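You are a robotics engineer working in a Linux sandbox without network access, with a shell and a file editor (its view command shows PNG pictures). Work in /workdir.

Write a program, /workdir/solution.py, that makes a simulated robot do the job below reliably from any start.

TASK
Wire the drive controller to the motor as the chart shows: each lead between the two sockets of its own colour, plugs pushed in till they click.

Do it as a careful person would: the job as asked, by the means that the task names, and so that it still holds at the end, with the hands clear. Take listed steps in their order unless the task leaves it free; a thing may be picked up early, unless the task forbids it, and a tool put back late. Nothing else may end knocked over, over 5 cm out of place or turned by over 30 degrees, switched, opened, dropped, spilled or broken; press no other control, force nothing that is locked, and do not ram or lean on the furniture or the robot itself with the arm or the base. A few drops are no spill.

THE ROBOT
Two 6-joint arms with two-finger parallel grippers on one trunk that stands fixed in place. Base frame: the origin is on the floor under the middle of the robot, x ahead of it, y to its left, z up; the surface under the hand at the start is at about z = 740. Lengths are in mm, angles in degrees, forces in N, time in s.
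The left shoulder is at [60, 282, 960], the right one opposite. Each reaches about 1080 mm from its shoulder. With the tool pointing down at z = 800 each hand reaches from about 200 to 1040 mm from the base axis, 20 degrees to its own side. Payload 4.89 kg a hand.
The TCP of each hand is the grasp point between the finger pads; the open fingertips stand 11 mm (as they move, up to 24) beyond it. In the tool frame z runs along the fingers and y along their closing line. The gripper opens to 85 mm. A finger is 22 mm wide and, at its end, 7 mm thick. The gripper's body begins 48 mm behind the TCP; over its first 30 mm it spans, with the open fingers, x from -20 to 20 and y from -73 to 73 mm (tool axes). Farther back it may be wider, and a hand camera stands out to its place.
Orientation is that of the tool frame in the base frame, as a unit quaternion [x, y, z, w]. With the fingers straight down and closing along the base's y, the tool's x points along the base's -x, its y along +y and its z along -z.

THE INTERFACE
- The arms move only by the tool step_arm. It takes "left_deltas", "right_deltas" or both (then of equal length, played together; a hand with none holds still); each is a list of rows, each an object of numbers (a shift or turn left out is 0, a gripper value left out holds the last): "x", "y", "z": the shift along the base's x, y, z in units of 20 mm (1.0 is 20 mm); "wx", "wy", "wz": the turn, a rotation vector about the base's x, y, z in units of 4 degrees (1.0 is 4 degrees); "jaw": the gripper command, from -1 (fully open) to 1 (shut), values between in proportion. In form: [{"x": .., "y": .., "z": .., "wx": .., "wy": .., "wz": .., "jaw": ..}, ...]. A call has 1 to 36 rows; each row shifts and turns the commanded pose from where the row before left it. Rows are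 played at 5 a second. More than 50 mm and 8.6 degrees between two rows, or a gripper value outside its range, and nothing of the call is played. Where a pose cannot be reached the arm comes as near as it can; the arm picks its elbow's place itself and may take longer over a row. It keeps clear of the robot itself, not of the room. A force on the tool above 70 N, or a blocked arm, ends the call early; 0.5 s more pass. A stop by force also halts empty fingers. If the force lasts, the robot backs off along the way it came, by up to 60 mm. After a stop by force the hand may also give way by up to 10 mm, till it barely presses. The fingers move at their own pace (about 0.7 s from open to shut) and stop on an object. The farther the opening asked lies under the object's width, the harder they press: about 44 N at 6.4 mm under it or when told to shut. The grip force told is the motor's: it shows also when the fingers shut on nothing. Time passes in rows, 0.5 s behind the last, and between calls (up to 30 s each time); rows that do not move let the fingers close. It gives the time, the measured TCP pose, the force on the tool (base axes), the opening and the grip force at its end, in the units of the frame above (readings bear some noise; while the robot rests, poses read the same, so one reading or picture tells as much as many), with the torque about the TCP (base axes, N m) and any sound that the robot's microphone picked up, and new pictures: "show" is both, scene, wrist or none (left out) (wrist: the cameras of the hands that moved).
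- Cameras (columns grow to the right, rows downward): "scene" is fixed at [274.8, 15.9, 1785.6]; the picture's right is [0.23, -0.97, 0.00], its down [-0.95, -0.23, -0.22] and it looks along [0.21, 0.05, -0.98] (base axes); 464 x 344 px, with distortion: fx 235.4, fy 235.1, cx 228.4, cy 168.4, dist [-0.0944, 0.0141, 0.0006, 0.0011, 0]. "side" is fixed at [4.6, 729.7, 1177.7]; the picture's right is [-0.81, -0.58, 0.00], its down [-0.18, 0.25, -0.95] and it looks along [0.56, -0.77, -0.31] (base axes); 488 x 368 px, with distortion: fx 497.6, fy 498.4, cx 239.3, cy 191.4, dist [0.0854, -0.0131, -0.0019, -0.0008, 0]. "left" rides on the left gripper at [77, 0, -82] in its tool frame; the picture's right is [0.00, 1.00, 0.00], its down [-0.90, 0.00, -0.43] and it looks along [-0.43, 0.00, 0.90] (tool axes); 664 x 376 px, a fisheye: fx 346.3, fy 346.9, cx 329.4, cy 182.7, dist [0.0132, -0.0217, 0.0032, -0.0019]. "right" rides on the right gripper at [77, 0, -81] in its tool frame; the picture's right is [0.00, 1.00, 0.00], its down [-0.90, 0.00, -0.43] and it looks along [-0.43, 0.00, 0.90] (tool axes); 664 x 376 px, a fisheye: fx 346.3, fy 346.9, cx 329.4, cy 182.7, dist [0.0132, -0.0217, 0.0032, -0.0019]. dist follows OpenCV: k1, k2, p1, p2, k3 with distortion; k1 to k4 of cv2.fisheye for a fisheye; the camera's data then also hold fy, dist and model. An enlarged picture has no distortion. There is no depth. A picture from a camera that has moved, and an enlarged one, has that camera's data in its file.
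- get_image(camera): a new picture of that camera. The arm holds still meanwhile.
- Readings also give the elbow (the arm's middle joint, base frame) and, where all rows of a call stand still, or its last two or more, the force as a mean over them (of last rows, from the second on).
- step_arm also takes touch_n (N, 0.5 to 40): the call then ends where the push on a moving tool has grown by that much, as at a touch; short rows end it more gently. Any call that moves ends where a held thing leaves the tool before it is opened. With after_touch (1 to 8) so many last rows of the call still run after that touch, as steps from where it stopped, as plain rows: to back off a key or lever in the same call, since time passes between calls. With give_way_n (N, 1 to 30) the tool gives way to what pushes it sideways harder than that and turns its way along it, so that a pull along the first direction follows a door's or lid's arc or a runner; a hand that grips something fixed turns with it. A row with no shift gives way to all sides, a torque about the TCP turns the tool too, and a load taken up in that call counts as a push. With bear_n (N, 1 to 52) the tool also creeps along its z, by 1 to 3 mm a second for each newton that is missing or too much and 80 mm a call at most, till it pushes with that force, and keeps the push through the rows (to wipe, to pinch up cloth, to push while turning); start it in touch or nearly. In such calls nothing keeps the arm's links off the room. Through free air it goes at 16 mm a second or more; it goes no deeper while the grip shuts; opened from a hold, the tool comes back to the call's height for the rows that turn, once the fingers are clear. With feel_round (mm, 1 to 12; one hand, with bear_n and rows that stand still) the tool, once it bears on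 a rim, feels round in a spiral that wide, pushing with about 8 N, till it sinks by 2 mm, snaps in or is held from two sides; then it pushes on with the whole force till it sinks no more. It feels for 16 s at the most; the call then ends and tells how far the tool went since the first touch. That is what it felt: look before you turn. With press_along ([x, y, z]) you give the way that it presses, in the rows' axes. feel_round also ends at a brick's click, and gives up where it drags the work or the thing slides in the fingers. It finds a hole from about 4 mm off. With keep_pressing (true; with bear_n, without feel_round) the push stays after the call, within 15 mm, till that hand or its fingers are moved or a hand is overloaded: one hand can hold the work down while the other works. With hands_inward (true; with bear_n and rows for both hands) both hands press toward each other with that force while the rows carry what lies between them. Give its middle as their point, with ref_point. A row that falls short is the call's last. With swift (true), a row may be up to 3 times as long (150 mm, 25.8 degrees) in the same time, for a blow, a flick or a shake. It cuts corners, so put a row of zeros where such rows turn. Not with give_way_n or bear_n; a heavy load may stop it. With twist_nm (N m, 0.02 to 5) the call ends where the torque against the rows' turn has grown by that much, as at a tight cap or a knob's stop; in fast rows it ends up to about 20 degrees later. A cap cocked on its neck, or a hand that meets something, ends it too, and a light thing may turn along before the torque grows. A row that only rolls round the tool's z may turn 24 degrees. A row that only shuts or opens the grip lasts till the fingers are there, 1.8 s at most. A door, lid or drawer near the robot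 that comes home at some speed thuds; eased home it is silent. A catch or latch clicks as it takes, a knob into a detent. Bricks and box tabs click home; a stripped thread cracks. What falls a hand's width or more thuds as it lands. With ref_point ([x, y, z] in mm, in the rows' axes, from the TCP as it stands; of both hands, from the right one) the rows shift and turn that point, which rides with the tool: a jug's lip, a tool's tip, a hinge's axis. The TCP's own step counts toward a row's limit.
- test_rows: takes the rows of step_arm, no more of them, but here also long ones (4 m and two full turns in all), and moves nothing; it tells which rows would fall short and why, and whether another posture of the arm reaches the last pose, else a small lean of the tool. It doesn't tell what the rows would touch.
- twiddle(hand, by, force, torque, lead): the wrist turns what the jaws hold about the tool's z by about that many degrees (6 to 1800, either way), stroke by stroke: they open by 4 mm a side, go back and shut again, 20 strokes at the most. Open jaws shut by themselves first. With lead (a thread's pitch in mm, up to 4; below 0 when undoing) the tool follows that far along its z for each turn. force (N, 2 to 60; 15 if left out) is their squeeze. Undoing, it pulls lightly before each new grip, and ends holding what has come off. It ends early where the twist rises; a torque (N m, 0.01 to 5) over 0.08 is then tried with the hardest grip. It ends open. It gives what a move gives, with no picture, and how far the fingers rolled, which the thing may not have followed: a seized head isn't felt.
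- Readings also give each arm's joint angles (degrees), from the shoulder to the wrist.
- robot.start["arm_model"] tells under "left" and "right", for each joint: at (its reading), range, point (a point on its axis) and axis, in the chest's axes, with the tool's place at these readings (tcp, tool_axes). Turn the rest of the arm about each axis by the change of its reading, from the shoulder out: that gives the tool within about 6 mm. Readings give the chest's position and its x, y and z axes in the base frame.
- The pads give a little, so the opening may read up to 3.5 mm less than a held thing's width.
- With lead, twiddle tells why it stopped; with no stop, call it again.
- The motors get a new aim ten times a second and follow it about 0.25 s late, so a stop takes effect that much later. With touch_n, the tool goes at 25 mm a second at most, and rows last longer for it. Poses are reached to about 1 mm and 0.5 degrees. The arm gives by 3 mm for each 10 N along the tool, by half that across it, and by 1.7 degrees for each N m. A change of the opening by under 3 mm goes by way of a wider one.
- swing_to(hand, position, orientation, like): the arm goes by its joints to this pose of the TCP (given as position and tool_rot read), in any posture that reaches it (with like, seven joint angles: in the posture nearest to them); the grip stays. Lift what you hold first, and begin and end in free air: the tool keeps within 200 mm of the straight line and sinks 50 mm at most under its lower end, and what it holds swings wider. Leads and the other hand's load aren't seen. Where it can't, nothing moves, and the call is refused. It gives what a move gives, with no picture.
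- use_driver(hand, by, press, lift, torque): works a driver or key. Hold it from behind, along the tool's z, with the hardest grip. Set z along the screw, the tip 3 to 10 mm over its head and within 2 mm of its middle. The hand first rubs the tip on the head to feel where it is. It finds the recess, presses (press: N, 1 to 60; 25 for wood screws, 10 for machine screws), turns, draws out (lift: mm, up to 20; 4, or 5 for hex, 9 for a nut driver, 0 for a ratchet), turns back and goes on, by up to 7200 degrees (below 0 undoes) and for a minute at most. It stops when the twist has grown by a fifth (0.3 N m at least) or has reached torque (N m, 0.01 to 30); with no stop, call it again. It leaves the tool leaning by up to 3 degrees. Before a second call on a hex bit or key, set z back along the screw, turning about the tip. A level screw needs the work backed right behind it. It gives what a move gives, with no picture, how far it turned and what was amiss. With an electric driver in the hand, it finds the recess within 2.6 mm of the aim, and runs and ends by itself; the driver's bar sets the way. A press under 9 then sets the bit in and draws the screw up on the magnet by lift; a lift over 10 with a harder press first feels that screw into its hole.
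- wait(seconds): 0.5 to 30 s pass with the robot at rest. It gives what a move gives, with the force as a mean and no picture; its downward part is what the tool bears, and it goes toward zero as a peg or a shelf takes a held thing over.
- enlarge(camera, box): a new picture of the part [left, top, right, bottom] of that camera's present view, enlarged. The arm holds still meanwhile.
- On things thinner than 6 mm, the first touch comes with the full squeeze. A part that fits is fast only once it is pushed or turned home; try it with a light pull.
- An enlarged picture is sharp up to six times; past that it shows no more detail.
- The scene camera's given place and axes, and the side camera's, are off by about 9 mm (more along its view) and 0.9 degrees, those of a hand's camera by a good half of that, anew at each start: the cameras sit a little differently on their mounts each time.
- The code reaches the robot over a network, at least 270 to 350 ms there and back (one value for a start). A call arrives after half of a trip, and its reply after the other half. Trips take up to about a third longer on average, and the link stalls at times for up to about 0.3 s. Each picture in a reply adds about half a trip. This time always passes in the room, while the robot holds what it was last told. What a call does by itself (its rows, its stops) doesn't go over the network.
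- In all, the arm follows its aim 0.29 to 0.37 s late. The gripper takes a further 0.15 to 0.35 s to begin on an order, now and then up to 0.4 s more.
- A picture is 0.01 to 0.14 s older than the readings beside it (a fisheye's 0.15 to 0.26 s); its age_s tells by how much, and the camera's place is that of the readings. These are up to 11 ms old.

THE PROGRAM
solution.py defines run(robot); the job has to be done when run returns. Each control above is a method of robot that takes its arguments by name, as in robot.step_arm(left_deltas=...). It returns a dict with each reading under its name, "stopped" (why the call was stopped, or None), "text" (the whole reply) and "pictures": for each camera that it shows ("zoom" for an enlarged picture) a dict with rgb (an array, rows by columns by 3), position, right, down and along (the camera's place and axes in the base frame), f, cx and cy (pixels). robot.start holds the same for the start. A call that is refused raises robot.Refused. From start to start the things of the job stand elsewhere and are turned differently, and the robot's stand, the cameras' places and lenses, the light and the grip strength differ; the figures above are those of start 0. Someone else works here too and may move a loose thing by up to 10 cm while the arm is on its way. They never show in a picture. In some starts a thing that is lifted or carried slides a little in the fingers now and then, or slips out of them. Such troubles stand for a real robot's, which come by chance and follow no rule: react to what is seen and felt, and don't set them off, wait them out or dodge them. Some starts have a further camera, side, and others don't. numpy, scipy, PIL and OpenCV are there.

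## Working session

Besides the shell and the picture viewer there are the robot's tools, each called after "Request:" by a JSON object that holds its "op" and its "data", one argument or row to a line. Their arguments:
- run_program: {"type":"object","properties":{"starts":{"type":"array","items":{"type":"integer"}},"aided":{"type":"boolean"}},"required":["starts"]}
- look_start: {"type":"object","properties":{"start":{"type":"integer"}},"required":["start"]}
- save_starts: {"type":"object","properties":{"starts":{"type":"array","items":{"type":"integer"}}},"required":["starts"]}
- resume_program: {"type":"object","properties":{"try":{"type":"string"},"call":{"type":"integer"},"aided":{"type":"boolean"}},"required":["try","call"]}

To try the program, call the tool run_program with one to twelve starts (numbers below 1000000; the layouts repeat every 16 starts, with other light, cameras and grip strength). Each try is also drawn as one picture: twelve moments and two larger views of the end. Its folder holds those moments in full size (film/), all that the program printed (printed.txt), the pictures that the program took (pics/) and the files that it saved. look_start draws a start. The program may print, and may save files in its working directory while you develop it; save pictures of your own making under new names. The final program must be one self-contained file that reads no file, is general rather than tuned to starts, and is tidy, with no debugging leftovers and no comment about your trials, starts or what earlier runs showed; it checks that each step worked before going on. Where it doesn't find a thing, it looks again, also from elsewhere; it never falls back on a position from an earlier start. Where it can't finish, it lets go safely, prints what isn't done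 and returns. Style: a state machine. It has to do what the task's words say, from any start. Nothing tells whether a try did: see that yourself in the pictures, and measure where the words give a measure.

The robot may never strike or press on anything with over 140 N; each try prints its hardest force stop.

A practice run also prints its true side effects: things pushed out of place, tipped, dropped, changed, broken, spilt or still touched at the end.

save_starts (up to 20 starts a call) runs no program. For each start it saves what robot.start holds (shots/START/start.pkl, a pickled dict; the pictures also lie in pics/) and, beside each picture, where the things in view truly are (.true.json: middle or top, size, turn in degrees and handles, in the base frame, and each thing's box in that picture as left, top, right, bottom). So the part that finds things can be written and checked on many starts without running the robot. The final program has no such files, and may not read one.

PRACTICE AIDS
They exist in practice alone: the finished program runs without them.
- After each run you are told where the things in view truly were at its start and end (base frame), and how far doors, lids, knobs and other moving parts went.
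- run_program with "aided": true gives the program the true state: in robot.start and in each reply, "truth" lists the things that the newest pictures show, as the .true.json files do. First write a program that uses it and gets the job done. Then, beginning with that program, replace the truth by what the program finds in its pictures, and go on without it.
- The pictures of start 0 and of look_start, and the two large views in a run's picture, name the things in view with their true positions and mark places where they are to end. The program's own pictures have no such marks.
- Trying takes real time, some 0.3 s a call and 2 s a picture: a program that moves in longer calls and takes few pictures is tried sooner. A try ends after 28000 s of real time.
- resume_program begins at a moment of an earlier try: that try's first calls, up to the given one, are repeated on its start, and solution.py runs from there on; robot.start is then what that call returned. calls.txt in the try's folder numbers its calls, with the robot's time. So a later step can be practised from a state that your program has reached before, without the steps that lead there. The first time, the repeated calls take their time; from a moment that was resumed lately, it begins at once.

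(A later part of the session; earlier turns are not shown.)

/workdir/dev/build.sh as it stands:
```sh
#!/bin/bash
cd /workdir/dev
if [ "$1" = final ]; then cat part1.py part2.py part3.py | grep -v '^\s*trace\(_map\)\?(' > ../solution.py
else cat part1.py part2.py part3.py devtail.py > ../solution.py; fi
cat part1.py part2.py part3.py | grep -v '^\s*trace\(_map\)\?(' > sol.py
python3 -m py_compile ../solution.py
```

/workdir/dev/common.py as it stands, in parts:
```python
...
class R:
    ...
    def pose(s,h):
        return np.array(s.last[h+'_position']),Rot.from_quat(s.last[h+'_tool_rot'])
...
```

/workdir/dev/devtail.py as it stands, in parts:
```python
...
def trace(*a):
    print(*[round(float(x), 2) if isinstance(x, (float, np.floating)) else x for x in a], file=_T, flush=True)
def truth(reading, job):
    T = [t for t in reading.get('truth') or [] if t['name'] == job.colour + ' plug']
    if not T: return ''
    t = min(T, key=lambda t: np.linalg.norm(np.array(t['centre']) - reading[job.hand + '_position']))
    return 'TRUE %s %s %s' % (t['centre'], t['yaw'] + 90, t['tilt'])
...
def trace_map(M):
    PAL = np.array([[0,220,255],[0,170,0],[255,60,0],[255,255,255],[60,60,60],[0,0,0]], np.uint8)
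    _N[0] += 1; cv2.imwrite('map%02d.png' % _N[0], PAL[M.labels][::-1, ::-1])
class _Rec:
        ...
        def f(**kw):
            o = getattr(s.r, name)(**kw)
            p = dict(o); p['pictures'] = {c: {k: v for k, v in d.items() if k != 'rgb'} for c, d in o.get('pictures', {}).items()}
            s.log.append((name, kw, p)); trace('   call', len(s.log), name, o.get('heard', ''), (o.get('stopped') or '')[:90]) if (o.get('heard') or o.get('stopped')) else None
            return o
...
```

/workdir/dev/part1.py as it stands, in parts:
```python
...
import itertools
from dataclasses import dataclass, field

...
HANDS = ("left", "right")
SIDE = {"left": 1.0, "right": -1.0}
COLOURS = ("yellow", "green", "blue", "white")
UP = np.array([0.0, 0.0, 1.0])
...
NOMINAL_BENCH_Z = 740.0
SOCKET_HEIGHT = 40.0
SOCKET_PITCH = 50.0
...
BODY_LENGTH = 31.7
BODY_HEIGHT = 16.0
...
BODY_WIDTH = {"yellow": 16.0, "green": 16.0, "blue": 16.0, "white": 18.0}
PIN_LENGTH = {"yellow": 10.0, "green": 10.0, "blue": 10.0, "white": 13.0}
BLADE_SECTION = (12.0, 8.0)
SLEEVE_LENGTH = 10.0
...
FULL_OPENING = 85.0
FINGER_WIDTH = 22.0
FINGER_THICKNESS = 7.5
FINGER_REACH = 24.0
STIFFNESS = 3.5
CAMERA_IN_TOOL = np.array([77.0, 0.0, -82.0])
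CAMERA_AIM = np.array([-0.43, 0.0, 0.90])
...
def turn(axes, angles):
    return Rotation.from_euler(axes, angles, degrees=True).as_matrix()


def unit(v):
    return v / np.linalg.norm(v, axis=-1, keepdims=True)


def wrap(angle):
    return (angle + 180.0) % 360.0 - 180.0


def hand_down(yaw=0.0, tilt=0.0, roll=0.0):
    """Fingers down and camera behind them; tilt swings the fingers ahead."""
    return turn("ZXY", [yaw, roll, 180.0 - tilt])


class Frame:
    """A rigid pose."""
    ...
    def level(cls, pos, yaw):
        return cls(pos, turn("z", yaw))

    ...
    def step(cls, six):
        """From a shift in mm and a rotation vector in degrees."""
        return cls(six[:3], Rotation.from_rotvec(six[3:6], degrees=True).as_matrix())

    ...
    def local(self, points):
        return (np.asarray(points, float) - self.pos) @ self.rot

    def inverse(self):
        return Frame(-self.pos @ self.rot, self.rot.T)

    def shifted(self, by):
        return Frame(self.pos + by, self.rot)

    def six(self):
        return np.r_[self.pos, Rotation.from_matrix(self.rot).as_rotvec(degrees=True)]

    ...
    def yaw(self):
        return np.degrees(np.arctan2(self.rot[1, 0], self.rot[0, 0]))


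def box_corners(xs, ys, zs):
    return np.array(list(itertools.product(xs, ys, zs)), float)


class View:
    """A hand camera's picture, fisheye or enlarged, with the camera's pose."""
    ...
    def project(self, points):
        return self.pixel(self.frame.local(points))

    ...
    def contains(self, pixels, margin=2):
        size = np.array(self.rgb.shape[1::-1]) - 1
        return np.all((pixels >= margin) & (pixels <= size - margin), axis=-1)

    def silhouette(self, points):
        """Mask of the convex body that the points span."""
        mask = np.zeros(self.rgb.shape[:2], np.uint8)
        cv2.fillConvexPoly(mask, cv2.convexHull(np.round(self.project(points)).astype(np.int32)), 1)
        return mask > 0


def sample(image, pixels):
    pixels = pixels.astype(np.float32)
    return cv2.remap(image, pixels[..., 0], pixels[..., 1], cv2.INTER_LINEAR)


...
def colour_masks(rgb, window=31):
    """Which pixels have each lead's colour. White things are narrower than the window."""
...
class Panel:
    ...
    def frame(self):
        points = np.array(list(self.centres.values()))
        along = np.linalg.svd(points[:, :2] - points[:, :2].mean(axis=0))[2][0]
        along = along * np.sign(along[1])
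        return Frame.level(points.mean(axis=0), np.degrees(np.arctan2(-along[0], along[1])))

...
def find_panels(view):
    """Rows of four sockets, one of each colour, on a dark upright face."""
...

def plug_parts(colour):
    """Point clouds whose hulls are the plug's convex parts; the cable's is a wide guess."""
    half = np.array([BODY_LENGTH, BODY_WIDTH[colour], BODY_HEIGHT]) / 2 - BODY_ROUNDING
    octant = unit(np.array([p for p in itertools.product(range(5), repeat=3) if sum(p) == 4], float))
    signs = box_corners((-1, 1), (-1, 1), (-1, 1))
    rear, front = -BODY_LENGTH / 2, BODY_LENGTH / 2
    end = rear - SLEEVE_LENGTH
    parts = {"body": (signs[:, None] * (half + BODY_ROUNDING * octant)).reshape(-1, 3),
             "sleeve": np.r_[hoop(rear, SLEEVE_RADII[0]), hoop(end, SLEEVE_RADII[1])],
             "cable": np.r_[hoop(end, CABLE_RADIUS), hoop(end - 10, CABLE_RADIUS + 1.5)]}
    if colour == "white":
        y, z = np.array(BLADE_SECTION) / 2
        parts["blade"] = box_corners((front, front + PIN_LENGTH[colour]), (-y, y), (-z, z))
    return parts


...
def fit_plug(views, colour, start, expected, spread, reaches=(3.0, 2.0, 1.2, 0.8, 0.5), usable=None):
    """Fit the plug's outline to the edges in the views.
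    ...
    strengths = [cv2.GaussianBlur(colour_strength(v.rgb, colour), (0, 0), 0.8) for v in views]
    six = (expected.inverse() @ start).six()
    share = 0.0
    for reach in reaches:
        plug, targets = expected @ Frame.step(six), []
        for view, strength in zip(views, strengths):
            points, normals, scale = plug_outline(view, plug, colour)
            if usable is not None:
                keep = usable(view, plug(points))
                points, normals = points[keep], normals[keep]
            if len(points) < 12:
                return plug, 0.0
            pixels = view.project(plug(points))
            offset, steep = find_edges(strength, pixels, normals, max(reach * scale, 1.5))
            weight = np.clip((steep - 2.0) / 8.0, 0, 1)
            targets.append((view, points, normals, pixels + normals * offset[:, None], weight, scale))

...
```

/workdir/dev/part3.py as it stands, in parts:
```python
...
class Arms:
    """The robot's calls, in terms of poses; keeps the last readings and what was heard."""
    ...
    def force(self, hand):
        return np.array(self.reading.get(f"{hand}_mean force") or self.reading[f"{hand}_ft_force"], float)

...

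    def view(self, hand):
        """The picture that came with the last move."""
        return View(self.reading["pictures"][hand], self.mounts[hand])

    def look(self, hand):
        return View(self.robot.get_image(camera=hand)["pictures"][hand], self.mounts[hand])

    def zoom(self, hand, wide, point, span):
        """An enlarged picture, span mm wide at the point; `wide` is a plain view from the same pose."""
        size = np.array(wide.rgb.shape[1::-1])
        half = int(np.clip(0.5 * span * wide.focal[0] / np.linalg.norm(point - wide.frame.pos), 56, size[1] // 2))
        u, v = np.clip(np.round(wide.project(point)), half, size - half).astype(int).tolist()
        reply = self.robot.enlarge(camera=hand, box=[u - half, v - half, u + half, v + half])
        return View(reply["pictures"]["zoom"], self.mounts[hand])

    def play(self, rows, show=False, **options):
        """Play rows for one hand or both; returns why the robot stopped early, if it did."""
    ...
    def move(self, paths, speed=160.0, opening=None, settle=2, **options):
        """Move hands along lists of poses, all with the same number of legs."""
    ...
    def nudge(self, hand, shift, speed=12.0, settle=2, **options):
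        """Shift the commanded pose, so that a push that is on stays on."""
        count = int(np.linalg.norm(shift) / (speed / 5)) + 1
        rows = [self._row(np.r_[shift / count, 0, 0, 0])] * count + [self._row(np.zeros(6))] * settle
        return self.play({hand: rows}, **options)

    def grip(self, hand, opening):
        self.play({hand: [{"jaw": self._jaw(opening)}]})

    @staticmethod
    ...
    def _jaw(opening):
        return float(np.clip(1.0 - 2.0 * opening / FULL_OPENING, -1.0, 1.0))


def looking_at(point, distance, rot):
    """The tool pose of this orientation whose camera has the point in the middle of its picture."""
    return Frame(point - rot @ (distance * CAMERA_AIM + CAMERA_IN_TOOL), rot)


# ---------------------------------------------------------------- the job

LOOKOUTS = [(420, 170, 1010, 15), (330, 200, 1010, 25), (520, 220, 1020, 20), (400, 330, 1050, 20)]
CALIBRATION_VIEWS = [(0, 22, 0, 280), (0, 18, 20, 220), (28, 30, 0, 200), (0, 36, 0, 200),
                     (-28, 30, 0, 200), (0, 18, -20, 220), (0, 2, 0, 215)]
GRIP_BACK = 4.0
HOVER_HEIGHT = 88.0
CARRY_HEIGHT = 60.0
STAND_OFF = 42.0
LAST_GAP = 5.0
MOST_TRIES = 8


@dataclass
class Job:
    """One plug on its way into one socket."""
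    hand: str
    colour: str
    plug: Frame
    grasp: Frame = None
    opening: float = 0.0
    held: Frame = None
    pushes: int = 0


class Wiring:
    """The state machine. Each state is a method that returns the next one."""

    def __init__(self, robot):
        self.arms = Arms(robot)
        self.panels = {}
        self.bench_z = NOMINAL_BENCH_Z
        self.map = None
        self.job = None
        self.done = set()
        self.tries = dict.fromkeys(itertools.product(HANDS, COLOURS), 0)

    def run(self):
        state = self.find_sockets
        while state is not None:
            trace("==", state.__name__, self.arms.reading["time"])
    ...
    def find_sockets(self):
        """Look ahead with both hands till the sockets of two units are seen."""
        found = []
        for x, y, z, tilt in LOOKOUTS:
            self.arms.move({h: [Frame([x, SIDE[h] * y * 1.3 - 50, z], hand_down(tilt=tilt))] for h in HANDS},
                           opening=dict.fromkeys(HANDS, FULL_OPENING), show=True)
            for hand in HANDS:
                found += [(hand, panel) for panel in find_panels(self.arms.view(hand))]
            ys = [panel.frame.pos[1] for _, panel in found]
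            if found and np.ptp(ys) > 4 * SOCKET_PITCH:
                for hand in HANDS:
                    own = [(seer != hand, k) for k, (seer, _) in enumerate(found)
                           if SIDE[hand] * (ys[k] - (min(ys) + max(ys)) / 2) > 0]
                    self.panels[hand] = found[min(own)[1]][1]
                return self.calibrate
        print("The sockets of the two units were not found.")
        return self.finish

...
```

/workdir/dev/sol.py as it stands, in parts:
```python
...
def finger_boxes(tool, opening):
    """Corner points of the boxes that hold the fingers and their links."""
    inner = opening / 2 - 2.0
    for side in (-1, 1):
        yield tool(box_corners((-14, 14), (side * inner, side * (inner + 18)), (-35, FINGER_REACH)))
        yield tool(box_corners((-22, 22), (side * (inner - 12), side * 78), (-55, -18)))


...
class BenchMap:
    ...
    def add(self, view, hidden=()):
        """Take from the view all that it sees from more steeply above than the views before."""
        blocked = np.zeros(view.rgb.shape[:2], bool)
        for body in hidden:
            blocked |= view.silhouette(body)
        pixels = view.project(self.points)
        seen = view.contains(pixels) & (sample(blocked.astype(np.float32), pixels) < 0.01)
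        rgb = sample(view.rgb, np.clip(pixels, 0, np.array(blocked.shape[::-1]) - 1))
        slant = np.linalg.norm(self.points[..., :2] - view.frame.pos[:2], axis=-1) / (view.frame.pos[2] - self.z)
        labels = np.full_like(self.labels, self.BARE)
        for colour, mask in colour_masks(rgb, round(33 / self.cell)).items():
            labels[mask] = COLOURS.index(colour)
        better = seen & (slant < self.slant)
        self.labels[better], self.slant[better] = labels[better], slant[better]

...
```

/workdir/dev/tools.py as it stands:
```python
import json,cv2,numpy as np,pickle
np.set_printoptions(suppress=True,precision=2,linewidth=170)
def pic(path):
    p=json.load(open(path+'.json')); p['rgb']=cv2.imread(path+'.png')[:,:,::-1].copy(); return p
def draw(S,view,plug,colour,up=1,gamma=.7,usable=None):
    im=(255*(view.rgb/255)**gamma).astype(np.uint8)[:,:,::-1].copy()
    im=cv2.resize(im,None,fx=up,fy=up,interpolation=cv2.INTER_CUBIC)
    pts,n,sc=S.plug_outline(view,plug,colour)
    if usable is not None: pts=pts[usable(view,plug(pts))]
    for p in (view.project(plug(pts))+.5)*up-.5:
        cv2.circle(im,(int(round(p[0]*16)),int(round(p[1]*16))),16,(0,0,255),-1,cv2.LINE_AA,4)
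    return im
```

```bash
cd /workdir/dev; cp part2.py part2_old.py; cp part3.py part3_old.py
python3 - <<'E'
s=open('part1.py').read()
s=s.replace('"white": 13.0}','"white": 12.0}').replace('BLADE_SECTION = (12.0, 8.0)','BLADE_SECTION = (12.0, 7.0)').replace('from dataclasses import dataclass, field','from dataclasses import dataclass')
s=s.replace('FINGER_THICKNESS = 7.5\n','FINGER_THICKNESS = 7.5\n').replace('STIFFNESS = 3.5\n','STIFFNESS = np.array([3.5, 8.0, 8.0])\n')
s=s.replace('''        return np.degrees(np.arctan2(self.rot[1, 0], self.rot[0, 0]))
''','''        return np.degrees(np.arctan2(self.rot[1, 0], self.rot[0, 0]))

    def at_height(self, z):
        return Frame([*self.pos[:2], z], self.rot)
''')
s=s.replace('''def wrap(angle):
    return (angle + 180.0) % 360.0 - 180.0


''','')
open('part1.py','w').write(s)
E
cat > part2.py <<'E'


# ---------------------------------------------------------------- the bench in front of the units

def finger_boxes(tool, opening):
    """Corner points of the boxes that hold the fingers and their links."""
    inner = opening / 2 - 2.0
    for side in (-1, 1):
        yield tool(box_corners((-14, 14), (side * inner, side * (inner + 18)), (-35, FINGER_REACH)))
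        yield tool(box_corners((-22, 22), (side * (inner - 12), side * 78), (-55, -18)))


def footprint(colour, yaw):
    """Weights, on a 2 mm grid, that sum to one over a plug with its cable behind and nothing around."""
    u, v = np.meshgrid(*[np.arange(-42.0, 42.1, 2)] * 2, indexing="ij")
    x, y = np.einsum("ijk,kl->lij", np.stack([u, v], axis=-1), turn("z", yaw)[:2, :2])
    y = np.abs(y)
    front = BODY_LENGTH / 2 + (PIN_LENGTH[colour] if colour == "white" else 0)
    zones = [((abs(x) <= 14.5) & (y <= 6.5), 1.0),
             ((abs(x + 25) <= 7) & (y <= 1.8), 0.4),
             ((abs(x + 29) <= 5.5) & (abs(y - 8) <= 2.5), -0.3),
             ((abs(x) <= 14.5) & (abs(y - 14) <= 2.5), -0.8),
             ((abs(x - front - 8) <= 3.5) & (y <= 6.5), -0.5)]
    return sum(zone * weight / zone.sum() for zone, weight in zones).astype(np.float32) / 1.4


@dataclass
class Plug:
    pose: Frame
    score: float


class BenchMap:
    """A top view at one height, with a label for each square millimetre: a lead's colour, bare, or unseen."""

    BARE, UNSEEN = len(COLOURS), len(COLOURS) + 1

    def __init__(self, low, high, z):
        self.low, self.z = np.array(low, float), z
        x, y = np.meshgrid(*(np.arange(a, b) for a, b in zip(low, high)), indexing="ij")
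        self.points = np.stack([x, y, np.full_like(x, z)], axis=-1)
        self.labels = np.full(x.shape, self.UNSEEN, np.uint8)
        self.slant = np.full(x.shape, np.inf)

    def add(self, view, hidden=()):
        """Take from the view all that it sees from more steeply above than the views before."""
        blocked = np.zeros(view.rgb.shape[:2], bool)
        for body in hidden:
            blocked |= view.silhouette(body)
        pixels = view.project(self.points)
        seen = view.contains(pixels) & (sample(blocked.astype(np.float32), pixels) < 0.01)
        rgb = sample(view.rgb, np.clip(pixels, 0, np.array(blocked.shape[::-1]) - 1))
        slant = np.linalg.norm(self.points[..., :2] - view.frame.pos[:2], axis=-1) / (view.frame.pos[2] - self.z)
        labels = np.full_like(self.labels, self.BARE)
        for colour, mask in colour_masks(rgb, 33).items():
            labels[mask] = COLOURS.index(colour)
        better = seen & (slant < self.slant)
        self.labels[better], self.slant[better] = labels[better], slant[better]

    def at(self, points):
        index = np.round(np.asarray(points)[..., :2] - self.low).astype(int)
        inside = np.all((index >= 0) & (index < self.labels.shape), axis=-1)
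        index = np.clip(index, 0, np.array(self.labels.shape) - 1)
        return np.where(inside, self.labels[index[..., 0], index[..., 1]], self.UNSEEN)

    def patch(self, frame, xs, ys):
        """The labels in a rectangle given in a frame."""
        x, y = np.meshgrid(np.arange(xs[0] + 0.5, xs[1]), np.arange(ys[0] + 0.5, ys[1]), indexing="ij")
        return self.at(frame(np.stack([x, y, np.zeros_like(x)], axis=-1)))

    def foreign(self, colour, frame, xs, ys):
        """Where, in a rectangle given in a frame, there is a lead of another colour."""
        labels = self.patch(frame, xs, ys)
        return (labels < self.BARE) & (labels != COLOURS.index(colour))

    def find_plugs(self, colour):
        """Loose plugs of this colour, the best match first. Other leads may hide a part of them."""
        value = np.full(self.UNSEEN + 1, 0.4, np.float32)
        value[[COLOURS.index(colour), self.BARE]] = 1.0, 0.0
        image = cv2.GaussianBlur(value[self.labels], (3, 3), 0)[::2, ::2]
        yaws = np.arange(-180, 180, 6)
        scores = np.stack([cv2.filter2D(image, -1, footprint(colour, yaw)) for yaw in yaws])
        own = cv2.blur((self.labels == COLOURS.index(colour)).astype(np.float32), (21, 21))[::2, ::2]
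        best = scores.max(axis=0) * (own > 0.25)
        plugs = []
        while best.max() > 0.6:
            i, j = np.unravel_index(best.argmax(), best.shape)
            plugs.append(Plug(Frame.level(self.points[2 * i, 2 * j], yaws[scores[:, i, j].argmax()]), best[i, j]))
            best[max(i - 12, 0):i + 13, max(j - 12, 0):j + 13] = 0
        return plugs

    def grip_place(self, colour, plug):
        """How far behind the plug's middle to grip, and how wide to open, so as to miss other plugs."""
        bodies = cv2.morphologyEx(self.foreign(colour, plug, (-40, 40), (-40, 40)).astype(np.uint8),
                                  cv2.MORPH_OPEN, np.ones((9, 9), np.uint8))

        def cost(choice):
            back, opening = choice
            x, y = int(FINGER_WIDTH / 2 + 2), int(opening / 2 + FINGER_THICKNESS + 2)
            return bodies[40 - back - x:40 - back + x, 40 - y:40 + y].sum() / 4 + abs(back - 4) - opening

        return min(itertools.product((4, 1, 8, 12), BODY_WIDTH[colour] + np.array([9.0, 5.0])), key=cost)

    def way_in(self, colour, plug, back, allowed):
        """Where the shut fingers can go down, so as to sweep hanging cables off the plug on their way to it.

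        The spot is in the plug's frame. It lies on the same side of such cables as the plug's tip.
        """
        corner = np.array([-30, -60])
        foreign = self.foreign(colour, plug, (corner[0], 80), (corner[1], 60))
        foreign[45:58, 56:64] = False
        landing = cv2.boxFilter(foreign.astype(np.float32), -1, (25, 29), normalize=False)
        grip, tip = np.array([-back, 0]), np.array([BODY_LENGTH / 2 + PIN_LENGTH[colour], 0])

        def cost(spot):
            to_tip = np.round(np.linspace(spot, tip, 60) - corner).astype(int)
            return (np.linalg.norm(spot - grip) + landing[tuple(spot - corner)] / 2
                    + 25.0 * foreign[to_tip[:, 0], to_tip[:, 1]].any())

        spots = grip + np.array(list(itertools.product(range(0, 60, 4), range(-44, 45, 2))))
        return min([grip, *(spot for spot in spots if allowed(plug([*spot, 0])))], key=cost)


def colour_share(view, plug, colour):
    """How much of the top of a plug in this pose shows the colour."""
    top = plug([0, 0, BODY_HEIGHT / 2])
    around = BenchMap(top[:2] - 45, top[:2] + 45, top[2])
    around.add(view)
    return np.mean(around.patch(plug, (-11, 11), (-5, 5)) == COLOURS.index(colour))
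E
python3 - <<'E'
s=open('part3_old.py').read()
head=s[:s.index('# ---------------------------------------------------------------- the job')]
head=head.replace('''    def grip(self, hand, opening):
        self.play({hand: [{"jaw": self._jaw(opening)}]})
''','''    def grip(self, hand, opening, show=False):
        self.play({hand: [{"jaw": self._jaw(opening)}]}, show)
''')
head=head.replace('''self.reading.get(f"{hand}_mean force") or''','''self.reading.get(f"{hand}_mean force") or''')
body='''# ---------------------------------------------------------------- the job

# Tool poses (x, y to the hand's side, z, tilt) from which the units are looked for.
LOOKOUTS = [(420, 170, 1010, 15), (330, 210, 1010, 25), (520, 240, 1020, 20), (400, 380, 1050, 20)]
# Views of a unit (yaw, tilt, roll, distance).
CALIBRATION_VIEWS = [(0, 22, 0, 280), (0, 18, 20, 220), (28, 30, 0, 200), (0, 36, 0, 200),
                     (-28, 30, 0, 200), (0, 18, -20, 220), (0, 2, 0, 215)]
INSPECTION_VIEWS = [(0, 22, 0, 240), (0, -10, 0, 250)]
# Camera places over the bench (ahead of a unit's sockets, to the hand's side, above them).
SURVEY_PLACES = [(-170, 0, 330), (-120, 110, 300), (-230, -20, 380), (-90, -20, 260)]
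# Where to aim (sideways, up) beside the socket's measured middle, push by push.
AIMS = [(0.0, 0.0), (0.0, 0.0), (1.2, 1.0), (-1.2, -1.0)]

CLEAR_HEIGHT = 75.0
CARRY_HEIGHT = 62.0
STAND_OFF = 42.0
LAST_GAP = 5.0
SEATING_PUSH = 15.0
HARDEST_PUSH = 26.0
TEST_PULL = 6.0
MOST_TRIES = 10
MOST_INSPECTIONS = 10


@dataclass
class Job:
    """One plug on its way into one socket."""
    hand: str
    colour: str
    plug: Frame
    in_socket: bool = False
    entry: Frame = None
    grasp: Frame = None
    opening: float = 0.0
    in_tool: Frame = None
    in_camera: Frame = None
    pushes: int = 0

    @property
    def key(self):
        return self.hand, self.colour


class Wiring:
    """The state machine. Each state is a method that returns the next one."""

    def __init__(self, robot):
        self.arms = Arms(robot)
        self.panels = {}
        self.bench_z = NOMINAL_BENCH_Z
        self.map = None
        self.job = None
        self.done = set()
        self.tries = dict.fromkeys(itertools.product(HANDS, COLOURS), 0)
        self.mirages = []
        self.inspections = 0

    def run(self):
        state = self.find_sockets
        while state is not None:
            trace("==", state.__name__, self.arms.reading["time"])
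            state = state()

    def find_sockets(self):
        """Look ahead with both hands till the sockets of two units are seen."""
        found = []
        for x, y, z, tilt in LOOKOUTS:
            self.arms.move({h: [Frame([x, SIDE[h] * y * 1.3 - 50, z], hand_down(tilt=tilt))] for h in HANDS},
                           opening=dict.fromkeys(HANDS, FULL_OPENING), show=True)
            for hand in HANDS:
                found += [(hand, panel) for panel in find_panels(self.arms.view(hand))]
            ys = [panel.frame.pos[1] for _, panel in found]
            if found and np.ptp(ys) > 4 * SOCKET_PITCH:
                for hand in HANDS:
                    own = [(seer != hand, k) for k, (seer, _) in enumerate(found)
                           if SIDE[hand] * (ys[k] - (min(ys) + max(ys)) / 2) > 0]
                    self.panels[hand] = found[min(own)[1]][1]
                return self.calibrate
        print("The sockets of the two units were not found.")
        return self.finish

    def calibrate(self):
        """View each unit from several sides, for its sockets' places and the camera's true mount."""
        pictures = {hand: [] for hand in HANDS}
        for further in (0.0, 40.0):
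            for yaw, tilt, roll, distance in CALIBRATION_VIEWS:
                self.view_units(yaw, tilt, roll, distance + further)
                for hand in HANDS:
                    pictures[hand].append(self.arms.reading["pictures"][hand])
            fits = {hand: calibrate(pictures[hand], self.panels[hand]) for hand in HANDS}
            trace([(m.six(), p.frame.six(), round(e, 2)) for m, p, e in fits.values()])
            if all(misfit < 0.5 for _, _, misfit in fits.values()):
                for hand, (mount, panel, _) in fits.items():
                    self.arms.mounts[hand], self.panels[hand] = mount, panel
                self.bench_z = np.mean([p.frame.pos[2] for p in self.panels.values()]) - SOCKET_HEIGHT
                return self.survey
        print("The sockets could not be measured.")
        return self.finish

    def survey(self):
        """Map the bench from above, and choose the plug to take next."""
        if len(self.done) < len(self.tries):
            self.map_bench(*SURVEY_PLACES[self.inspections % len(SURVEY_PLACES)])
            jobs = self.possible_jobs()
            if jobs:
                trace("COSTS", [(j.hand[0] + j.colour[0], round(float(self.job_cost(j, jobs)), 1)) for j in jobs])
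                self.take_on(min(jobs, key=lambda job: self.job_cost(job, jobs)))
                return self.aim
        return self.inspect

    def aim(self):
        """Look straight down on the plug, measure it closely and plan the grasp."""
        arms, job = self.arms, self.job
        rot = hand_down(job.plug.yaw, tilt=-15)
        self.go_alone(Frame(job.plug.pos + 225 * UP - rot @ CAMERA_IN_TOOL, rot), show=True)
        wide = arms.view(job.hand)
        near = self.empty_map(job.plug.pos[:2] - 130, job.plug.pos[:2] + 130)
        near.add(wide, self.in_the_way(job.hand))
        trace_map(near)
        plugs = [p.pose for p in near.find_plugs(job.colour) if np.linalg.norm(p.pose.pos - job.plug.pos) < 25]
        share = 0.0
        if plugs:
            close = arms.zoom(job.hand, wide, plugs[0].pos, 80.0)
            job.plug, share = fit_plug([close], job.colour, plugs[0], plugs[0], (6, 6, 3, 3, 3, 10),
                                       (5, 3, 2, 1.2, 0.8, 0.5))
        trace("aim", job.plug.six(), share, truth(arms.reading, job))
        if share < 0.35:
            self.mirages.append((job.colour, job.plug.pos))
            return self.survey

        job.plug = Frame.level(job.plug.pos, job.plug.yaw)
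        job.plug.pos[2] = np.clip(job.plug.pos[2], near.z, near.z + 18)
        back, job.opening = near.grip_place(job.colour, job.plug)
        crowded = near.foreign(job.colour, job.plug, (-back - 13, -back + 13), (-22, 22)).sum() > 15
        self.plan_grasp(back, depth=2.5 if crowded else 6.0)
        panel = self.panels[job.hand].frame
        spot = near.way_in(job.colour, job.plug, back, allowed=lambda point: panel.local(point)[0] < -58)
        job.entry = Frame(job.plug([*spot, BODY_HEIGHT / 2 + 2.0 + FINGER_REACH]), job.grasp.rot)
        trace("plan", back, job.opening, crowded, spot)
        return self.reach

    def reach(self):
        """Bring the shut fingers just above the plug, pushing aside the cables that hang over it."""
        arms, job = self.arms, self.job
        arms.move({job.hand: [job.entry.at_height(self.bench_z + CLEAR_HEIGHT + FINGER_REACH)]},
                  speed=100, opening={job.hand: 1.0})
        stopped = arms.move({job.hand: [job.entry, job.grasp.at_height(job.entry.pos[2])]}, speed=25, settle=0, touch_n=4)
        trace("reach", arms.tool(job.hand).pos - job.grasp.pos, arms.force(job.hand), truth(arms.reading, job))
        arms.grip(job.hand, job.opening)
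        return self.rise if stopped else self.grasp

    def grasp(self):
        """Go down around the plug, close on it, and see that it is alone between the fingers."""
        arms, job = self.arms, self.job
        arms.move({job.hand: [job.grasp]}, speed=25, settle=1, touch_n=4)
        trace("down", arms.tool(job.hand).pos - job.grasp.pos, arms.force(job.hand))
        if arms.tool(job.hand).pos[2] - FINGER_REACH > job.plug.pos[2] + 1.5:
            return self.rise
        arms.grip(job.hand, 0.0, show=True)
        tool = arms.tool(job.hand)
        job.in_tool = tool.inverse() @ job.plug
        job.in_tool.pos[1] = 0.0
        bare = colour_share(arms.view(job.hand), tool @ job.in_tool, job.colour)
        trace("grip", arms.opening(job.hand), arms.reading[job.hand + "_grip_force"], "bare", bare, truth(arms.reading, job))
        if not self.holds_plug() or bare < (0.85 if self.tries[job.key] < 3 and not job.in_socket else 0.3):
            return self.let_go
        return self.straighten if job.in_socket else self.carry

    def carry(self):
        """Lift the plug over the other leads and bring it near its socket."""
        arms, job = self.arms, self.job
        height = self.bench_z + CARRY_HEIGHT + job.in_tool.pos[2]
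        path = [pose.at_height(height) for pose in (arms.tool(job.hand), self.tool_before_socket(STAND_OFF))]
        stopped = arms.move({job.hand: path}, speed=25, touch_n=8, show=True)
        trace("carry", arms.force(job.hand), arms.opening(job.hand), truth(arms.reading, job))
        if not self.holds_plug():
            return self.let_go
        return self.set_down if stopped else self.measure

    def measure(self):
        """Find how the plug sits in the fingers now."""
        arms, job = self.arms, self.job
        tool = arms.tool(job.hand)
        close = arms.zoom(job.hand, arms.view(job.hand), (tool @ job.in_tool).pos, 60.0)
        plug, share = fit_held_plug(close, job.colour, tool, job.in_tool)
        trace("held", job.in_tool.pos, ((tool @ job.in_tool).inverse() @ plug).six(), share, plug.six(), truth(arms.reading, job))
        if share < 0.55:
            return self.set_down
        job.in_tool, job.in_camera = tool.inverse() @ plug, close.frame.inverse() @ plug
        back, _, depth = job.in_tool.pos * [-1, 1, 1]
        firm = -2.0 < back < 17.0 and depth < FINGER_REACH + 1.0 and abs(job.in_tool.rot[2, 0]) < 0.35
        return self.align if firm else self.set_down

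    def align(self):
        """Set the plug's tip just before the hole, going by the camera's pose."""
        arms, job = self.arms, self.job
        socket = self.panels[job.hand].socket(job.colour)
        aim = socket([-LAST_GAP, *AIMS[job.pushes]])
        job.pushes += 1
        above = self.tool_before_socket(LAST_GAP + 4).at_height(arms.tool(job.hand).pos[2])
        if arms.move({job.hand: [above, self.tool_before_socket(LAST_GAP)]}, speed=25, touch_n=6, show=True):
            return self.withdraw
        for _ in range(3):
            error = aim - (arms.view(job.hand).frame @ job.in_camera)(plug_tip(job.colour))
            trace("error", error)
            if abs(error[1]) < 0.45 and abs(error[2]) < 0.7:
                break
            arms.nudge(job.hand, 0.6 * error, show=True)
        return self.insert

    def insert(self):
        """Push the plug into the hole, step by step, till it clicks."""
        arms, job = self.arms, self.job
        pin = PIN_LENGTH[job.colour]
        arms.heard = ""
        goal = 4.0
        for _ in range(7):
            self.push_on(goal - self.depth())
            depth, push = self.depth(), -self.socket_force()[0]
            trace("push depth", depth, self.socket_force(), arms.heard, truth(arms.reading, job))
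            if not self.holds_plug():
                return self.let_go
            if arms.clicked():
                return self.test
            if push > (9.0 if depth < 2.0 else HARDEST_PUSH) or depth > pin + 2.5:
                break
            goal = max(pin, depth) + 1.5
        return self.test if job.in_socket else self.withdraw

    def test(self):
        """Press the plug fully home and pull lightly; a plug that has clicked stays in."""
        arms, job = self.arms, self.job
        self.bear(SEATING_PUSH)
        home = self.depth()
        trace("home", home, self.socket_force(), truth(arms.reading, job))
        self.bear(-TEST_PULL)
        self.bear(-TEST_PULL)
        trace("pull", self.depth(), self.socket_force(), arms.heard, truth(arms.reading, job))
        if self.socket_force()[0] < TEST_PULL / 2 or home - self.depth() > 2.5:
            return self.withdraw
        self.bear(3.0)
        trace("rest", self.depth(), self.socket_force(), truth(arms.reading, job))
        self.done.add(job.key)
        return self.let_go

    def withdraw(self):
        """Draw the plug back from the socket, to measure it anew or to lay it down."""
        arms, job = self.arms, self.job
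        ahead = self.panels[job.hand].frame.rot[:, 0]
        tool = arms.tool(job.hand)
        out = tool.shifted(-(max(self.depth(), -LAST_GAP) + 10.0) * ahead)
        back = self.tool_before_socket(STAND_OFF).at_height(self.bench_z + CARRY_HEIGHT + job.in_tool.pos[2])
        if arms.move({job.hand: [out, back]}, speed=25, touch_n=30, show=True) or not self.holds_plug():
            return self.let_go
        job.in_socket = False
        return self.measure if job.pushes < len(AIMS) else self.set_down

    def set_down(self):
        """Lay the plug on a free spot of the bench, for a new grasp."""
        arms, job = self.arms, self.job
        socket, now = self.panels[job.hand].socket(job.colour), arms.tool(job.hand) @ job.in_tool

        def cost(spot):
            return self.map.foreign(job.colour, spot, (-24, 32), (-26, 26)).sum() + np.linalg.norm(spot.pos - now.pos)

        spots = [socket @ Frame([x, y, 0]) for x in range(-170, -79, 15) for y in range(-90, 91, 10)]
        above = (min(spots, key=cost) @ job.in_tool.inverse()).at_height(arms.tool(job.hand).pos[2])
        arms.move({job.hand: [above]}, speed=25, settle=0, touch_n=6)
        arms.move({job.hand: [arms.tool(job.hand).at_height(self.bench_z + FINGER_REACH)]}, speed=25, settle=0, touch_n=3)
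        return self.let_go

    def let_go(self):
        """Open the fingers a little."""
        self.arms.grip(self.job.hand, max(BODY_WIDTH[self.job.colour], self.arms.opening(self.job.hand)) + 8.0)
        return self.rise

    def rise(self):
        """Take the fingers straight up, clear of the leads."""
        hand = self.job.hand
        self.arms.move({hand: [self.arms.tool(hand).at_height(self.bench_z + 120)]}, speed=70, settle=0)
        self.job = None
        return self.survey

    def inspect(self):
        """Look at all sockets from two sides, and see which of them hold a plug that is fully home."""
        self.inspections += 1
        views = {hand: [] for hand in HANDS}
        for view in INSPECTION_VIEWS:
            self.view_units(*view)
            for hand, panel in self.panels.items():
                views[hand].append(self.arms.zoom(hand, self.arms.view(hand), panel.frame([-20, 0, 0]), 210.0))
        loose = []
        for hand, colour in self.tries:
            seat = self.panels[hand].seat(colour)
            plug = fit_socketed_plug(views[hand], colour, seat)
            trace("seat", hand, colour, None if plug is None else (seat.inverse() @ plug).six())
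            if plug is None:
                self.done.discard((hand, colour))
            elif (hand, colour) not in self.done or not is_home(seat.inverse() @ plug):
                self.done.discard((hand, colour))
                loose.append(Job(hand, colour, plug, in_socket=True))
        if len(self.done) == len(self.tries) or self.inspections >= MOST_INSPECTIONS:
            return self.finish
        loose = [job for job in loose if self.tries[job.key] < MOST_TRIES]
        if not loose:
            return self.survey
        self.take_on(min(loose, key=lambda job: self.tries[job.key]))
        return self.regrip

    def regrip(self):
        """Come above a plug that hangs in its socket."""
        job = self.job
        job.opening = BODY_WIDTH[job.colour] + 9.0
        self.plan_grasp(back=4.0, depth=6.0)
        self.go_alone(job.grasp.shifted(90 * UP), opening=job.opening)
        self.arms.move({job.hand: [job.grasp.shifted(35 * UP)]}, speed=60, settle=0)
        return self.grasp

    def straighten(self):
        """Bring a plug that hangs in its socket in line with the hole."""
        self.arms.move({self.job.hand: [self.tool_before_socket(-self.depth())]}, speed=10, touch_n=12)
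        return self.insert

    def finish(self):
        """Take the hands away and report."""
        if self.panels:
            self.arms.move({hand: [self.parking(hand)] for hand in HANDS})
        for hand, colour in sorted(self.tries.keys() - self.done):
            print(f"Not done: the {colour} plug of the {hand} unit.")

    # -- moving

    def parking(self, hand):
        x, y, _ = self.panels[hand].frame.pos
        return Frame([x - 150, SIDE[hand] * max(380, SIDE[hand] * y + 110), self.bench_z + 300], hand_down())

    def go_alone(self, pose, opening=FULL_OPENING, show=False):
        """Move the job's hand to a pose while the other makes room."""
        hand = self.job.hand
        self.arms.move({h: [pose if h == hand else self.parking(h)] for h in HANDS}, opening={hand: opening})
        if show:
            self.arms.look(hand)

    def view_units(self, yaw, tilt, roll, distance):
        paths = {hand: [looking_at(panel.frame.pos, distance, panel.frame.rot @ hand_down(yaw, tilt, roll))]
                 for hand, panel in self.panels.items()}
        self.arms.move(paths, opening=dict.fromkeys(HANDS, FULL_OPENING), settle=3, show=True)

    def plan_grasp(self, back, depth):
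        """The fingers' middle goes behind the plug's middle by `back`, their tips below it by `depth`."""
        job = self.job
        job.grasp = Frame(job.plug([-back, 0, 0]) + (FINGER_REACH - depth) * UP, hand_down(job.plug.yaw))

    def tool_before_socket(self, gap):
        job = self.job
        plug = self.panels[job.hand].seat(job.colour) @ Frame([-gap - PIN_LENGTH[job.colour], 0, 0])
        return plug @ job.in_tool.inverse()

    def push_on(self, way):
        """Move the plug along the hole, giving way to what pushes it sideways."""
        shift = np.r_[way, (self.socket_force() / STIFFNESS)[1:]]
        self.arms.nudge(self.job.hand, self.panels[self.job.hand].frame.rot @ shift)

    def bear(self, push):
        """Press on the plug in its socket with this force; below zero, pull."""
        self.push_on((self.socket_force()[0] + push) / STIFFNESS[0])

    # -- sensing

    def holds_plug(self):
        return abs(self.arms.opening(self.job.hand) - BODY_WIDTH[self.job.colour]) < 1.5

    def socket_force(self):
        return self.arms.force(self.job.hand) @ self.panels[self.job.hand].frame.rot

    def depth(self):
        """How far the held plug's tip is in its socket."""
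        job = self.job
        tip = (self.arms.tool(job.hand) @ job.in_tool)(plug_tip(job.colour))
        return self.panels[job.hand].socket(job.colour).local(tip)[0]

    def empty_map(self, low, high):
        """A map at the height of a lying plug's middle, which ends at the units' faces."""
        face = max(panel.frame.pos[0] for panel in self.panels.values())
        return BenchMap(low, [min(high[0], face - 4), high[1]], self.bench_z + BODY_HEIGHT / 2)

    def in_the_way(self, hand):
        """What hides the bench from a hand's camera: its fingers and the plugs in the sockets."""
        seated = [self.panels[h].seat(c)(box_corners((-27, 19), (-11, 11), (-10, 10))) for h, c in self.done]
        return [*finger_boxes(self.arms.tool(hand), self.arms.opening(hand)), *seated]

    def map_bench(self, ahead, aside, above):
        rot = hand_down(tilt=-12)
        paths = {hand: [Frame(panel.frame([ahead, SIDE[hand] * aside, above]) - rot @ CAMERA_IN_TOOL, rot)]
                 for hand, panel in self.panels.items()}
        self.arms.move(paths, speed=200, opening=dict.fromkeys(HANDS, FULL_OPENING), show=True)
        left, right = (self.panels[hand].frame.pos for hand in HANDS)
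        self.map = self.empty_map([min(left[0], right[0]) - 380, right[1] - 330], [np.inf, left[1] + 330])
        for hand in HANDS:
            self.map.add(self.arms.view(hand), self.in_the_way(hand))
        trace_map(self.map)

    # -- choosing

    def take_on(self, job):
        self.job = job
        self.tries[job.key] += 1
        trace("JOB", job.hand, job.colour, self.tries[job.key])

    def possible_jobs(self):
        """The loose plugs on the map, each with the socket that it belongs in."""
        jobs, unsure = [], []
        middle = np.mean([panel.frame.pos[1] for panel in self.panels.values()])
        for colour in COLOURS:
            hands = [hand for hand in HANDS if (hand, colour) not in self.done]
            if not hands:
                continue

            def doubt(plug):
                misses = sum(c == colour and np.linalg.norm(at - plug.pose.pos) < 20 for c, at in self.mirages)
                return 0.25 * misses - plug.score

            plugs = sorted(self.map.find_plugs(colour), key=doubt)
            trace(colour, [(p.pose.pos[:2].round().tolist(), round(p.pose.yaw), round(float(p.score), 2)) for p in plugs])
            poses = sorted((plug.pose for plug in plugs[:len(hands)] if doubt(plug) < -0.3), key=lambda p: -p.pos[1])
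            if len(poses) == len(hands):
                jobs += [Job(hand, colour, pose) for hand, pose in zip(hands, poses)]
            else:
                unsure += [Job("left" if pose.pos[1] > middle else "right", colour, pose) for pose in poses]
        return ([job for job in jobs if self.tries[job.key] < MOST_TRIES]
                or [job for job in unsure if self.tries[job.key] < MOST_TRIES])

    def job_cost(self, job, jobs):
        """Low for a plug that lies free and whose cable will not come to lie on other loose plugs."""

        def covers(first, second):
            socket = self.panels[first.hand].socket(first.colour)
            line = np.linspace(socket([-50, 0, 0]), first.plug([-120, 0, 0]), 40)
            nearness = max(0.0, 1.0 - np.linalg.norm((line - second.plug.pos)[:, :2], axis=1).min() / 35.0)
            return nearness * -socket.local(second.plug.pos)[0] / 100.0

        covered = self.map.foreign(job.colour, job.plug, (-26, 16), (-8, 8)).sum() / 40.0
        crowded = self.map.foreign(job.colour, job.plug, (-17, 9), (-21, 21)).sum() / 150.0
        order = sum(covers(job, other) - covers(other, job) for other in jobs if other is not job)
        return covered + crowded + order + 1.5 * self.tries[job.key]


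def run(robot):
    Wiring(robot).run()
'''
head=head.replace('''    def view(self, hand):
        """The picture that came with the last move."""
        return View(self.reading["pictures"][hand], self.mounts[hand])

    def look(self, hand):
        return View(self.robot.get_image(camera=hand)["pictures"][hand], self.mounts[hand])
''','''    def clicked(self):
        return "snap" in self.heard or "click" in self.heard

    def view(self, hand):
        """The picture that came with the last move, or else a new one."""
        pictures = self.reading.get("pictures") or {}
        if hand not in pictures:
            pictures = self.robot.get_image(camera=hand)["pictures"]
        return View(pictures[hand], self.mounts[hand])
''')
body=body.replace(''', show=True)
        wide = arms.view(job.hand)
        near''',''')
        wide = arms.view(job.hand)
        near''').replace('''opening=FULL_OPENING, show=False):''','''opening=FULL_OPENING):''').replace('''        if show:
            self.arms.look(hand)
''','')
open('part3.py','w').write(head+body)
s=open('part1.py').read()
s=s.replace('''def plug_parts(colour):''','''def plug_tip(colour):
    return np.array([BODY_LENGTH / 2 + PIN_LENGTH[colour], 0.0, 0.0])


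def plug_parts(colour):''')
s+='''

def fit_held_plug(view, colour, tool, last):
    """The pose of the plug between the fingers, where it may have slid from its last pose in the tool's frame."""
    expected = tool @ last

    def clear_of_pads(points):
        return np.abs(tool.local(points)[:, 1]) < BODY_WIDTH[colour] / 2 - 1.2

    best = (expected, 0.0)
    for pitch, z, x in itertools.product((0, 15, -15), (0, -5), (0, -6, 6)):
        start = expected @ Frame.step([x, 0, z, 0, pitch, 0])
        fit = fit_plug([view], colour, start, start, (6, 1, 6, 0.5, 10, 1), usable=clear_of_pads)
        best = max(best, fit, key=lambda f: f[1])
        if best[1] > 0.85:
            break
    return best


def fit_socketed_plug(views, colour, seat):
    """The pose of a plug that is in the socket, fully or not; None if there is none."""
    best = (None, 0.4)
    for out, droop in ((0, 0), (4, 5), (8, 12)):
        start = seat @ Frame.step([-out, 0, -0.3 * droop, 0, -droop, 0])
        fit = fit_plug(views, colour, start, start, (5, 3, 4, 3, 8, 6),
                       usable=lambda points: seat.local(points)[:, 0] < 7.0)
        best = max(best, fit, key=lambda f: f[1])
        if best[1] > 0.7:
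            break
    trace("  share", best[1])
    return best[0]


def is_home(offset):
    """Whether a plug this far from its seat is straight and fully in."""
    return offset.pos[0] > -1.8 and np.linalg.norm(offset.pos[1:]) < 2.2
'''
s=s.replace("keep = usable(view, plug(points))","keep = usable(plug(points))")
open('part1.py','w').write(s)
E
./build.sh && cat > /tmp/c.py <<'E'
import sys,time; sys.path.insert(0,'/workdir/dev')
import sol as S
from tools import *
PAL = np.array([[0,220,255],[0,170,0],[255,60,0],[255,255,255],[60,60,60],[0,0,0]], np.uint8)
for k in (1,2,7,9):
    im=cv2.imread('/workdir/runs/009_start1/map%02d.png'%k)[::-1,::-1]
    lab=np.abs(im[:,:,None].astype(int)-PAL).sum(-1).argmin(-1).astype(np.uint8)
    M=S.BenchMap([284.7,-590],[284.7+lab.shape[0]-.5,-590+lab.shape[1]-.5],748.); M.labels=lab
    t=time.time()
    for c in S.COLOURS:
        print(k,c,[(p.pose.pos[:2].round().tolist(),round(p.pose.yaw),round(float(p.score),2),M.grip_place(c,p.pose)[0],M.way_in(c,p.pose,4,lambda P:P[0]<607).tolist()) for p in M.find_plugs(c)])
    print(time.time()-t)
E
python3 /tmp/c.py
```

```text
1 yellow [([581.0, -174.0], 18, 1.0, 4, [-4, 0]), ([527.0, 10.0], 18, 0.98, 4, [-4, -2]), ([523.0, -192.0], -162, 0.67, 4, [-4, 0]), ([441.0, -54.0], 102, 0.65, 4, [-4, 0]), ([463.0, -12.0], -162, 0.64, 4, [-4, 0]), ([477.0, -170.0], -66, 0.63, 4, [-4, 0]), ([501.0, -2.0], -144, 0.63, 4, [-4, 0]), ([555.0, -180.0], -180, 0.63, 4, [-4, 0]), ([451.0, -116.0], 120, 0.63, 4, [-4, 0])]
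1 green [([565.0, -226.0], 6, 1.0, 4, [-4, 0]), ([545.0, 48.0], 6, 0.99, 4, [-4, 0]), ([415.0, -182.0], -90, 0.66, 4, [-4, 12]), ([519.0, 44.0], -162, 0.64, 4, [-4, 0]), ([409.0, 2.0], -114, 0.63, 4, [-4, 16]), ([539.0, -228.0], 168, 0.62, 4, [-4, 0]), ([437.0, -226.0], -60, 0.6, 4, [-4, 0])]
1 blue [([581.0, -276.0], 0, 1.0, 4, [-4, 0]), ([565.0, 116.0], 0, 0.99, 4, [-4, 0]), ([407.0, -82.0], -96, 0.68, 4, [-4, 14]), ([409.0, 12.0], 84, 0.68, 4, [-4, 10]), ([413.0, -176.0], 84, 0.64, 4, [-4, 12]), ([539.0, 114.0], -168, 0.62, 4, [-4, 0]), ([397.0, 70.0], 96, 0.61, 4, [-4, 0])]
1 white [([573.0, -326.0], -6, 0.99, 4, [-4, 0]), ([595.0, 166.0], 0, 0.99, 4, [-4, 0]), ([547.0, -324.0], 162, 0.66, 4, [-4, 0])]
3.9978647232055664
2 yellow [([527.0, 10.0], 18, 0.98, 4, [-4, 0]), ([583.0, -174.0], 18, 0.89, 4, [-4, 6]), ([511.0, -190.0], -24, 0.66, 4, [-4, -10]), ([443.0, -46.0], 96, 0.64, 4, [-4, 0]), ([467.0, -10.0], -162, 0.64, 4, [-4, 0]), ([501.0, -2.0], -144, 0.63, 4, [-4, 0]), ([557.0, -184.0], -150, 0.63, 4, [-4, -12]), ([447.0, -102.0], -84, 0.62, 4, [24, -14])]
2 green [([543.0, 48.0], 6, 1.0, 4, [-4, 0]), ([421.0, -82.0], -72, 0.64, 4, [4, 8]), ([623.0, -178.0], 6, 0.64, 4, [-4, 0]), ([517.0, -186.0], -42, 0.63, 4, [-4, 12]), ([471.0, -146.0], -60, 0.62, 4, [-4, 12]), ([517.0, 44.0], -162, 0.62, 4, [-4, 0]), ([453.0, -112.0], -42, 0.6, 4, [-4, -16])]
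2 blue [([563.0, 116.0], 0, 1.0, 4, [-4, 0]), ([581.0, -276.0], 0, 1.0, 4, [-4, 0]), ([411.0, -32.0], 108, 0.65, 4, [-4, -14]), ([413.0, 16.0], 90, 0.63, 4, [-4, 14]), ([399.0, 70.0], 96, 0.63, 4, [-4, 0])]
2 white [([597.0, 168.0], 0, 0.99, 4, [-4, 0]), ([573.0, -326.0], -6, 0.99, 4, [-4, 0]), ([547.0, -324.0], 162, 0.65, 4, [-4, 0]), ([571.0, 166.0], -168, 0.6, 4, [-4, 0])]
3.2973482608795166
7 yellow [([587.0, -170.0], 6, 0.87, 4, [-4, 2]), ([623.0, 0.0], -6, 0.76, 4, [-4, 0]), ([583.0, 2.0], 24, 0.7, 4, [-4, 0]), ([555.0, -10.0], -156, 0.69, 4, [-4, 0]), ([497.0, -140.0], -96, 0.66, 4, [16, -22]), ([511.0, -72.0], -126, 0.66, 4, [-4, 0]), ([519.0, -168.0], 174, 0.63, 4, [-4, -12])]
7 green [([617.0, 52.0], -6, 0.65, 4, [-4, 0]), ([539.0, 52.0], -174, 0.64, 4, [-4, 0]), ([475.0, -106.0], -90, 0.64, 4, [-4, 10]), ([537.0, -192.0], -174, 0.63, 4, [-4, 0]), ([619.0, -180.0], 6, 0.63, 1, [-4, 0]), ([473.0, -58.0], 96, 0.62, 4, [-4, 10])]
7 blue [([583.0, -278.0], 0, 0.92, 4, [-4, 6]), ([477.0, -56.0], -96, 0.67, 4, [-4, 12]), ([483.0, 82.0], 84, 0.64, 4, [-4, 0]), ([423.0, -228.0], -102, 0.63, 4, [8, -22]), ([487.0, -6.0], 78, 0.62, 4, [-4, 12]), ([617.0, 108.0], -6, 0.61, 4, [-4, 0])]
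7 white [([621.0, 160.0], 0, 1.0, 4, [-4, 0]), ([595.0, 158.0], -168, 0.62, 4, [-4, 0]), ([623.0, -286.0], 6, 0.61, 4, [-4, 0])]
2.824009418487549
9 yellow [([583.0, -172.0], 0, 0.87, 4, [-4, 4]), ([621.0, 0.0], -6, 0.77, 4, [-4, 0]), ([583.0, 2.0], 24, 0.71, 4, [-4, 0]), ([555.0, -10.0], -156, 0.68, 4, [-4, 0]), ([513.0, -68.0], 78, 0.64, 4, [-4, 0]), ([495.0, -120.0], -114, 0.61, 12, [12, -28]), ([557.0, -174.0], -162, 0.61, 4, [-4, 0])]
9 green [([617.0, 54.0], -6, 0.66, 4, [-4, 0]), ([499.0, -160.0], 126, 0.65, 4, [16, 22]), ([523.0, 46.0], 60, 0.64, 4, [-4, 0]), ([623.0, -180.0], 6, 0.64, 4, [-4, 0]), ([537.0, -194.0], -174, 0.63, 4, [-4, 0]), ([549.0, 60.0], 174, 0.63, 4, [-4, 0]), ([593.0, -180.0], 24, 0.61, 12, [-4, -16])]
9 blue [([623.0, -336.0], -6, 0.99, 4, [-4, 0]), ([487.0, 50.0], 96, 0.65, 4, [-4, 0]), ([495.0, 6.0], 84, 0.63, 4, [-4, 12]), ([617.0, 110.0], 6, 0.62, 4, [-4, 0])]
9 white [([639.0, -420.0], -174, 0.8, 4, [-4, 0]), ([551.0, -326.0], 138, 0.64, 4, [8, -14]), ([651.0, -360.0], -174, 0.62, 4, [-4, 0])]
2.7971813678741455
```

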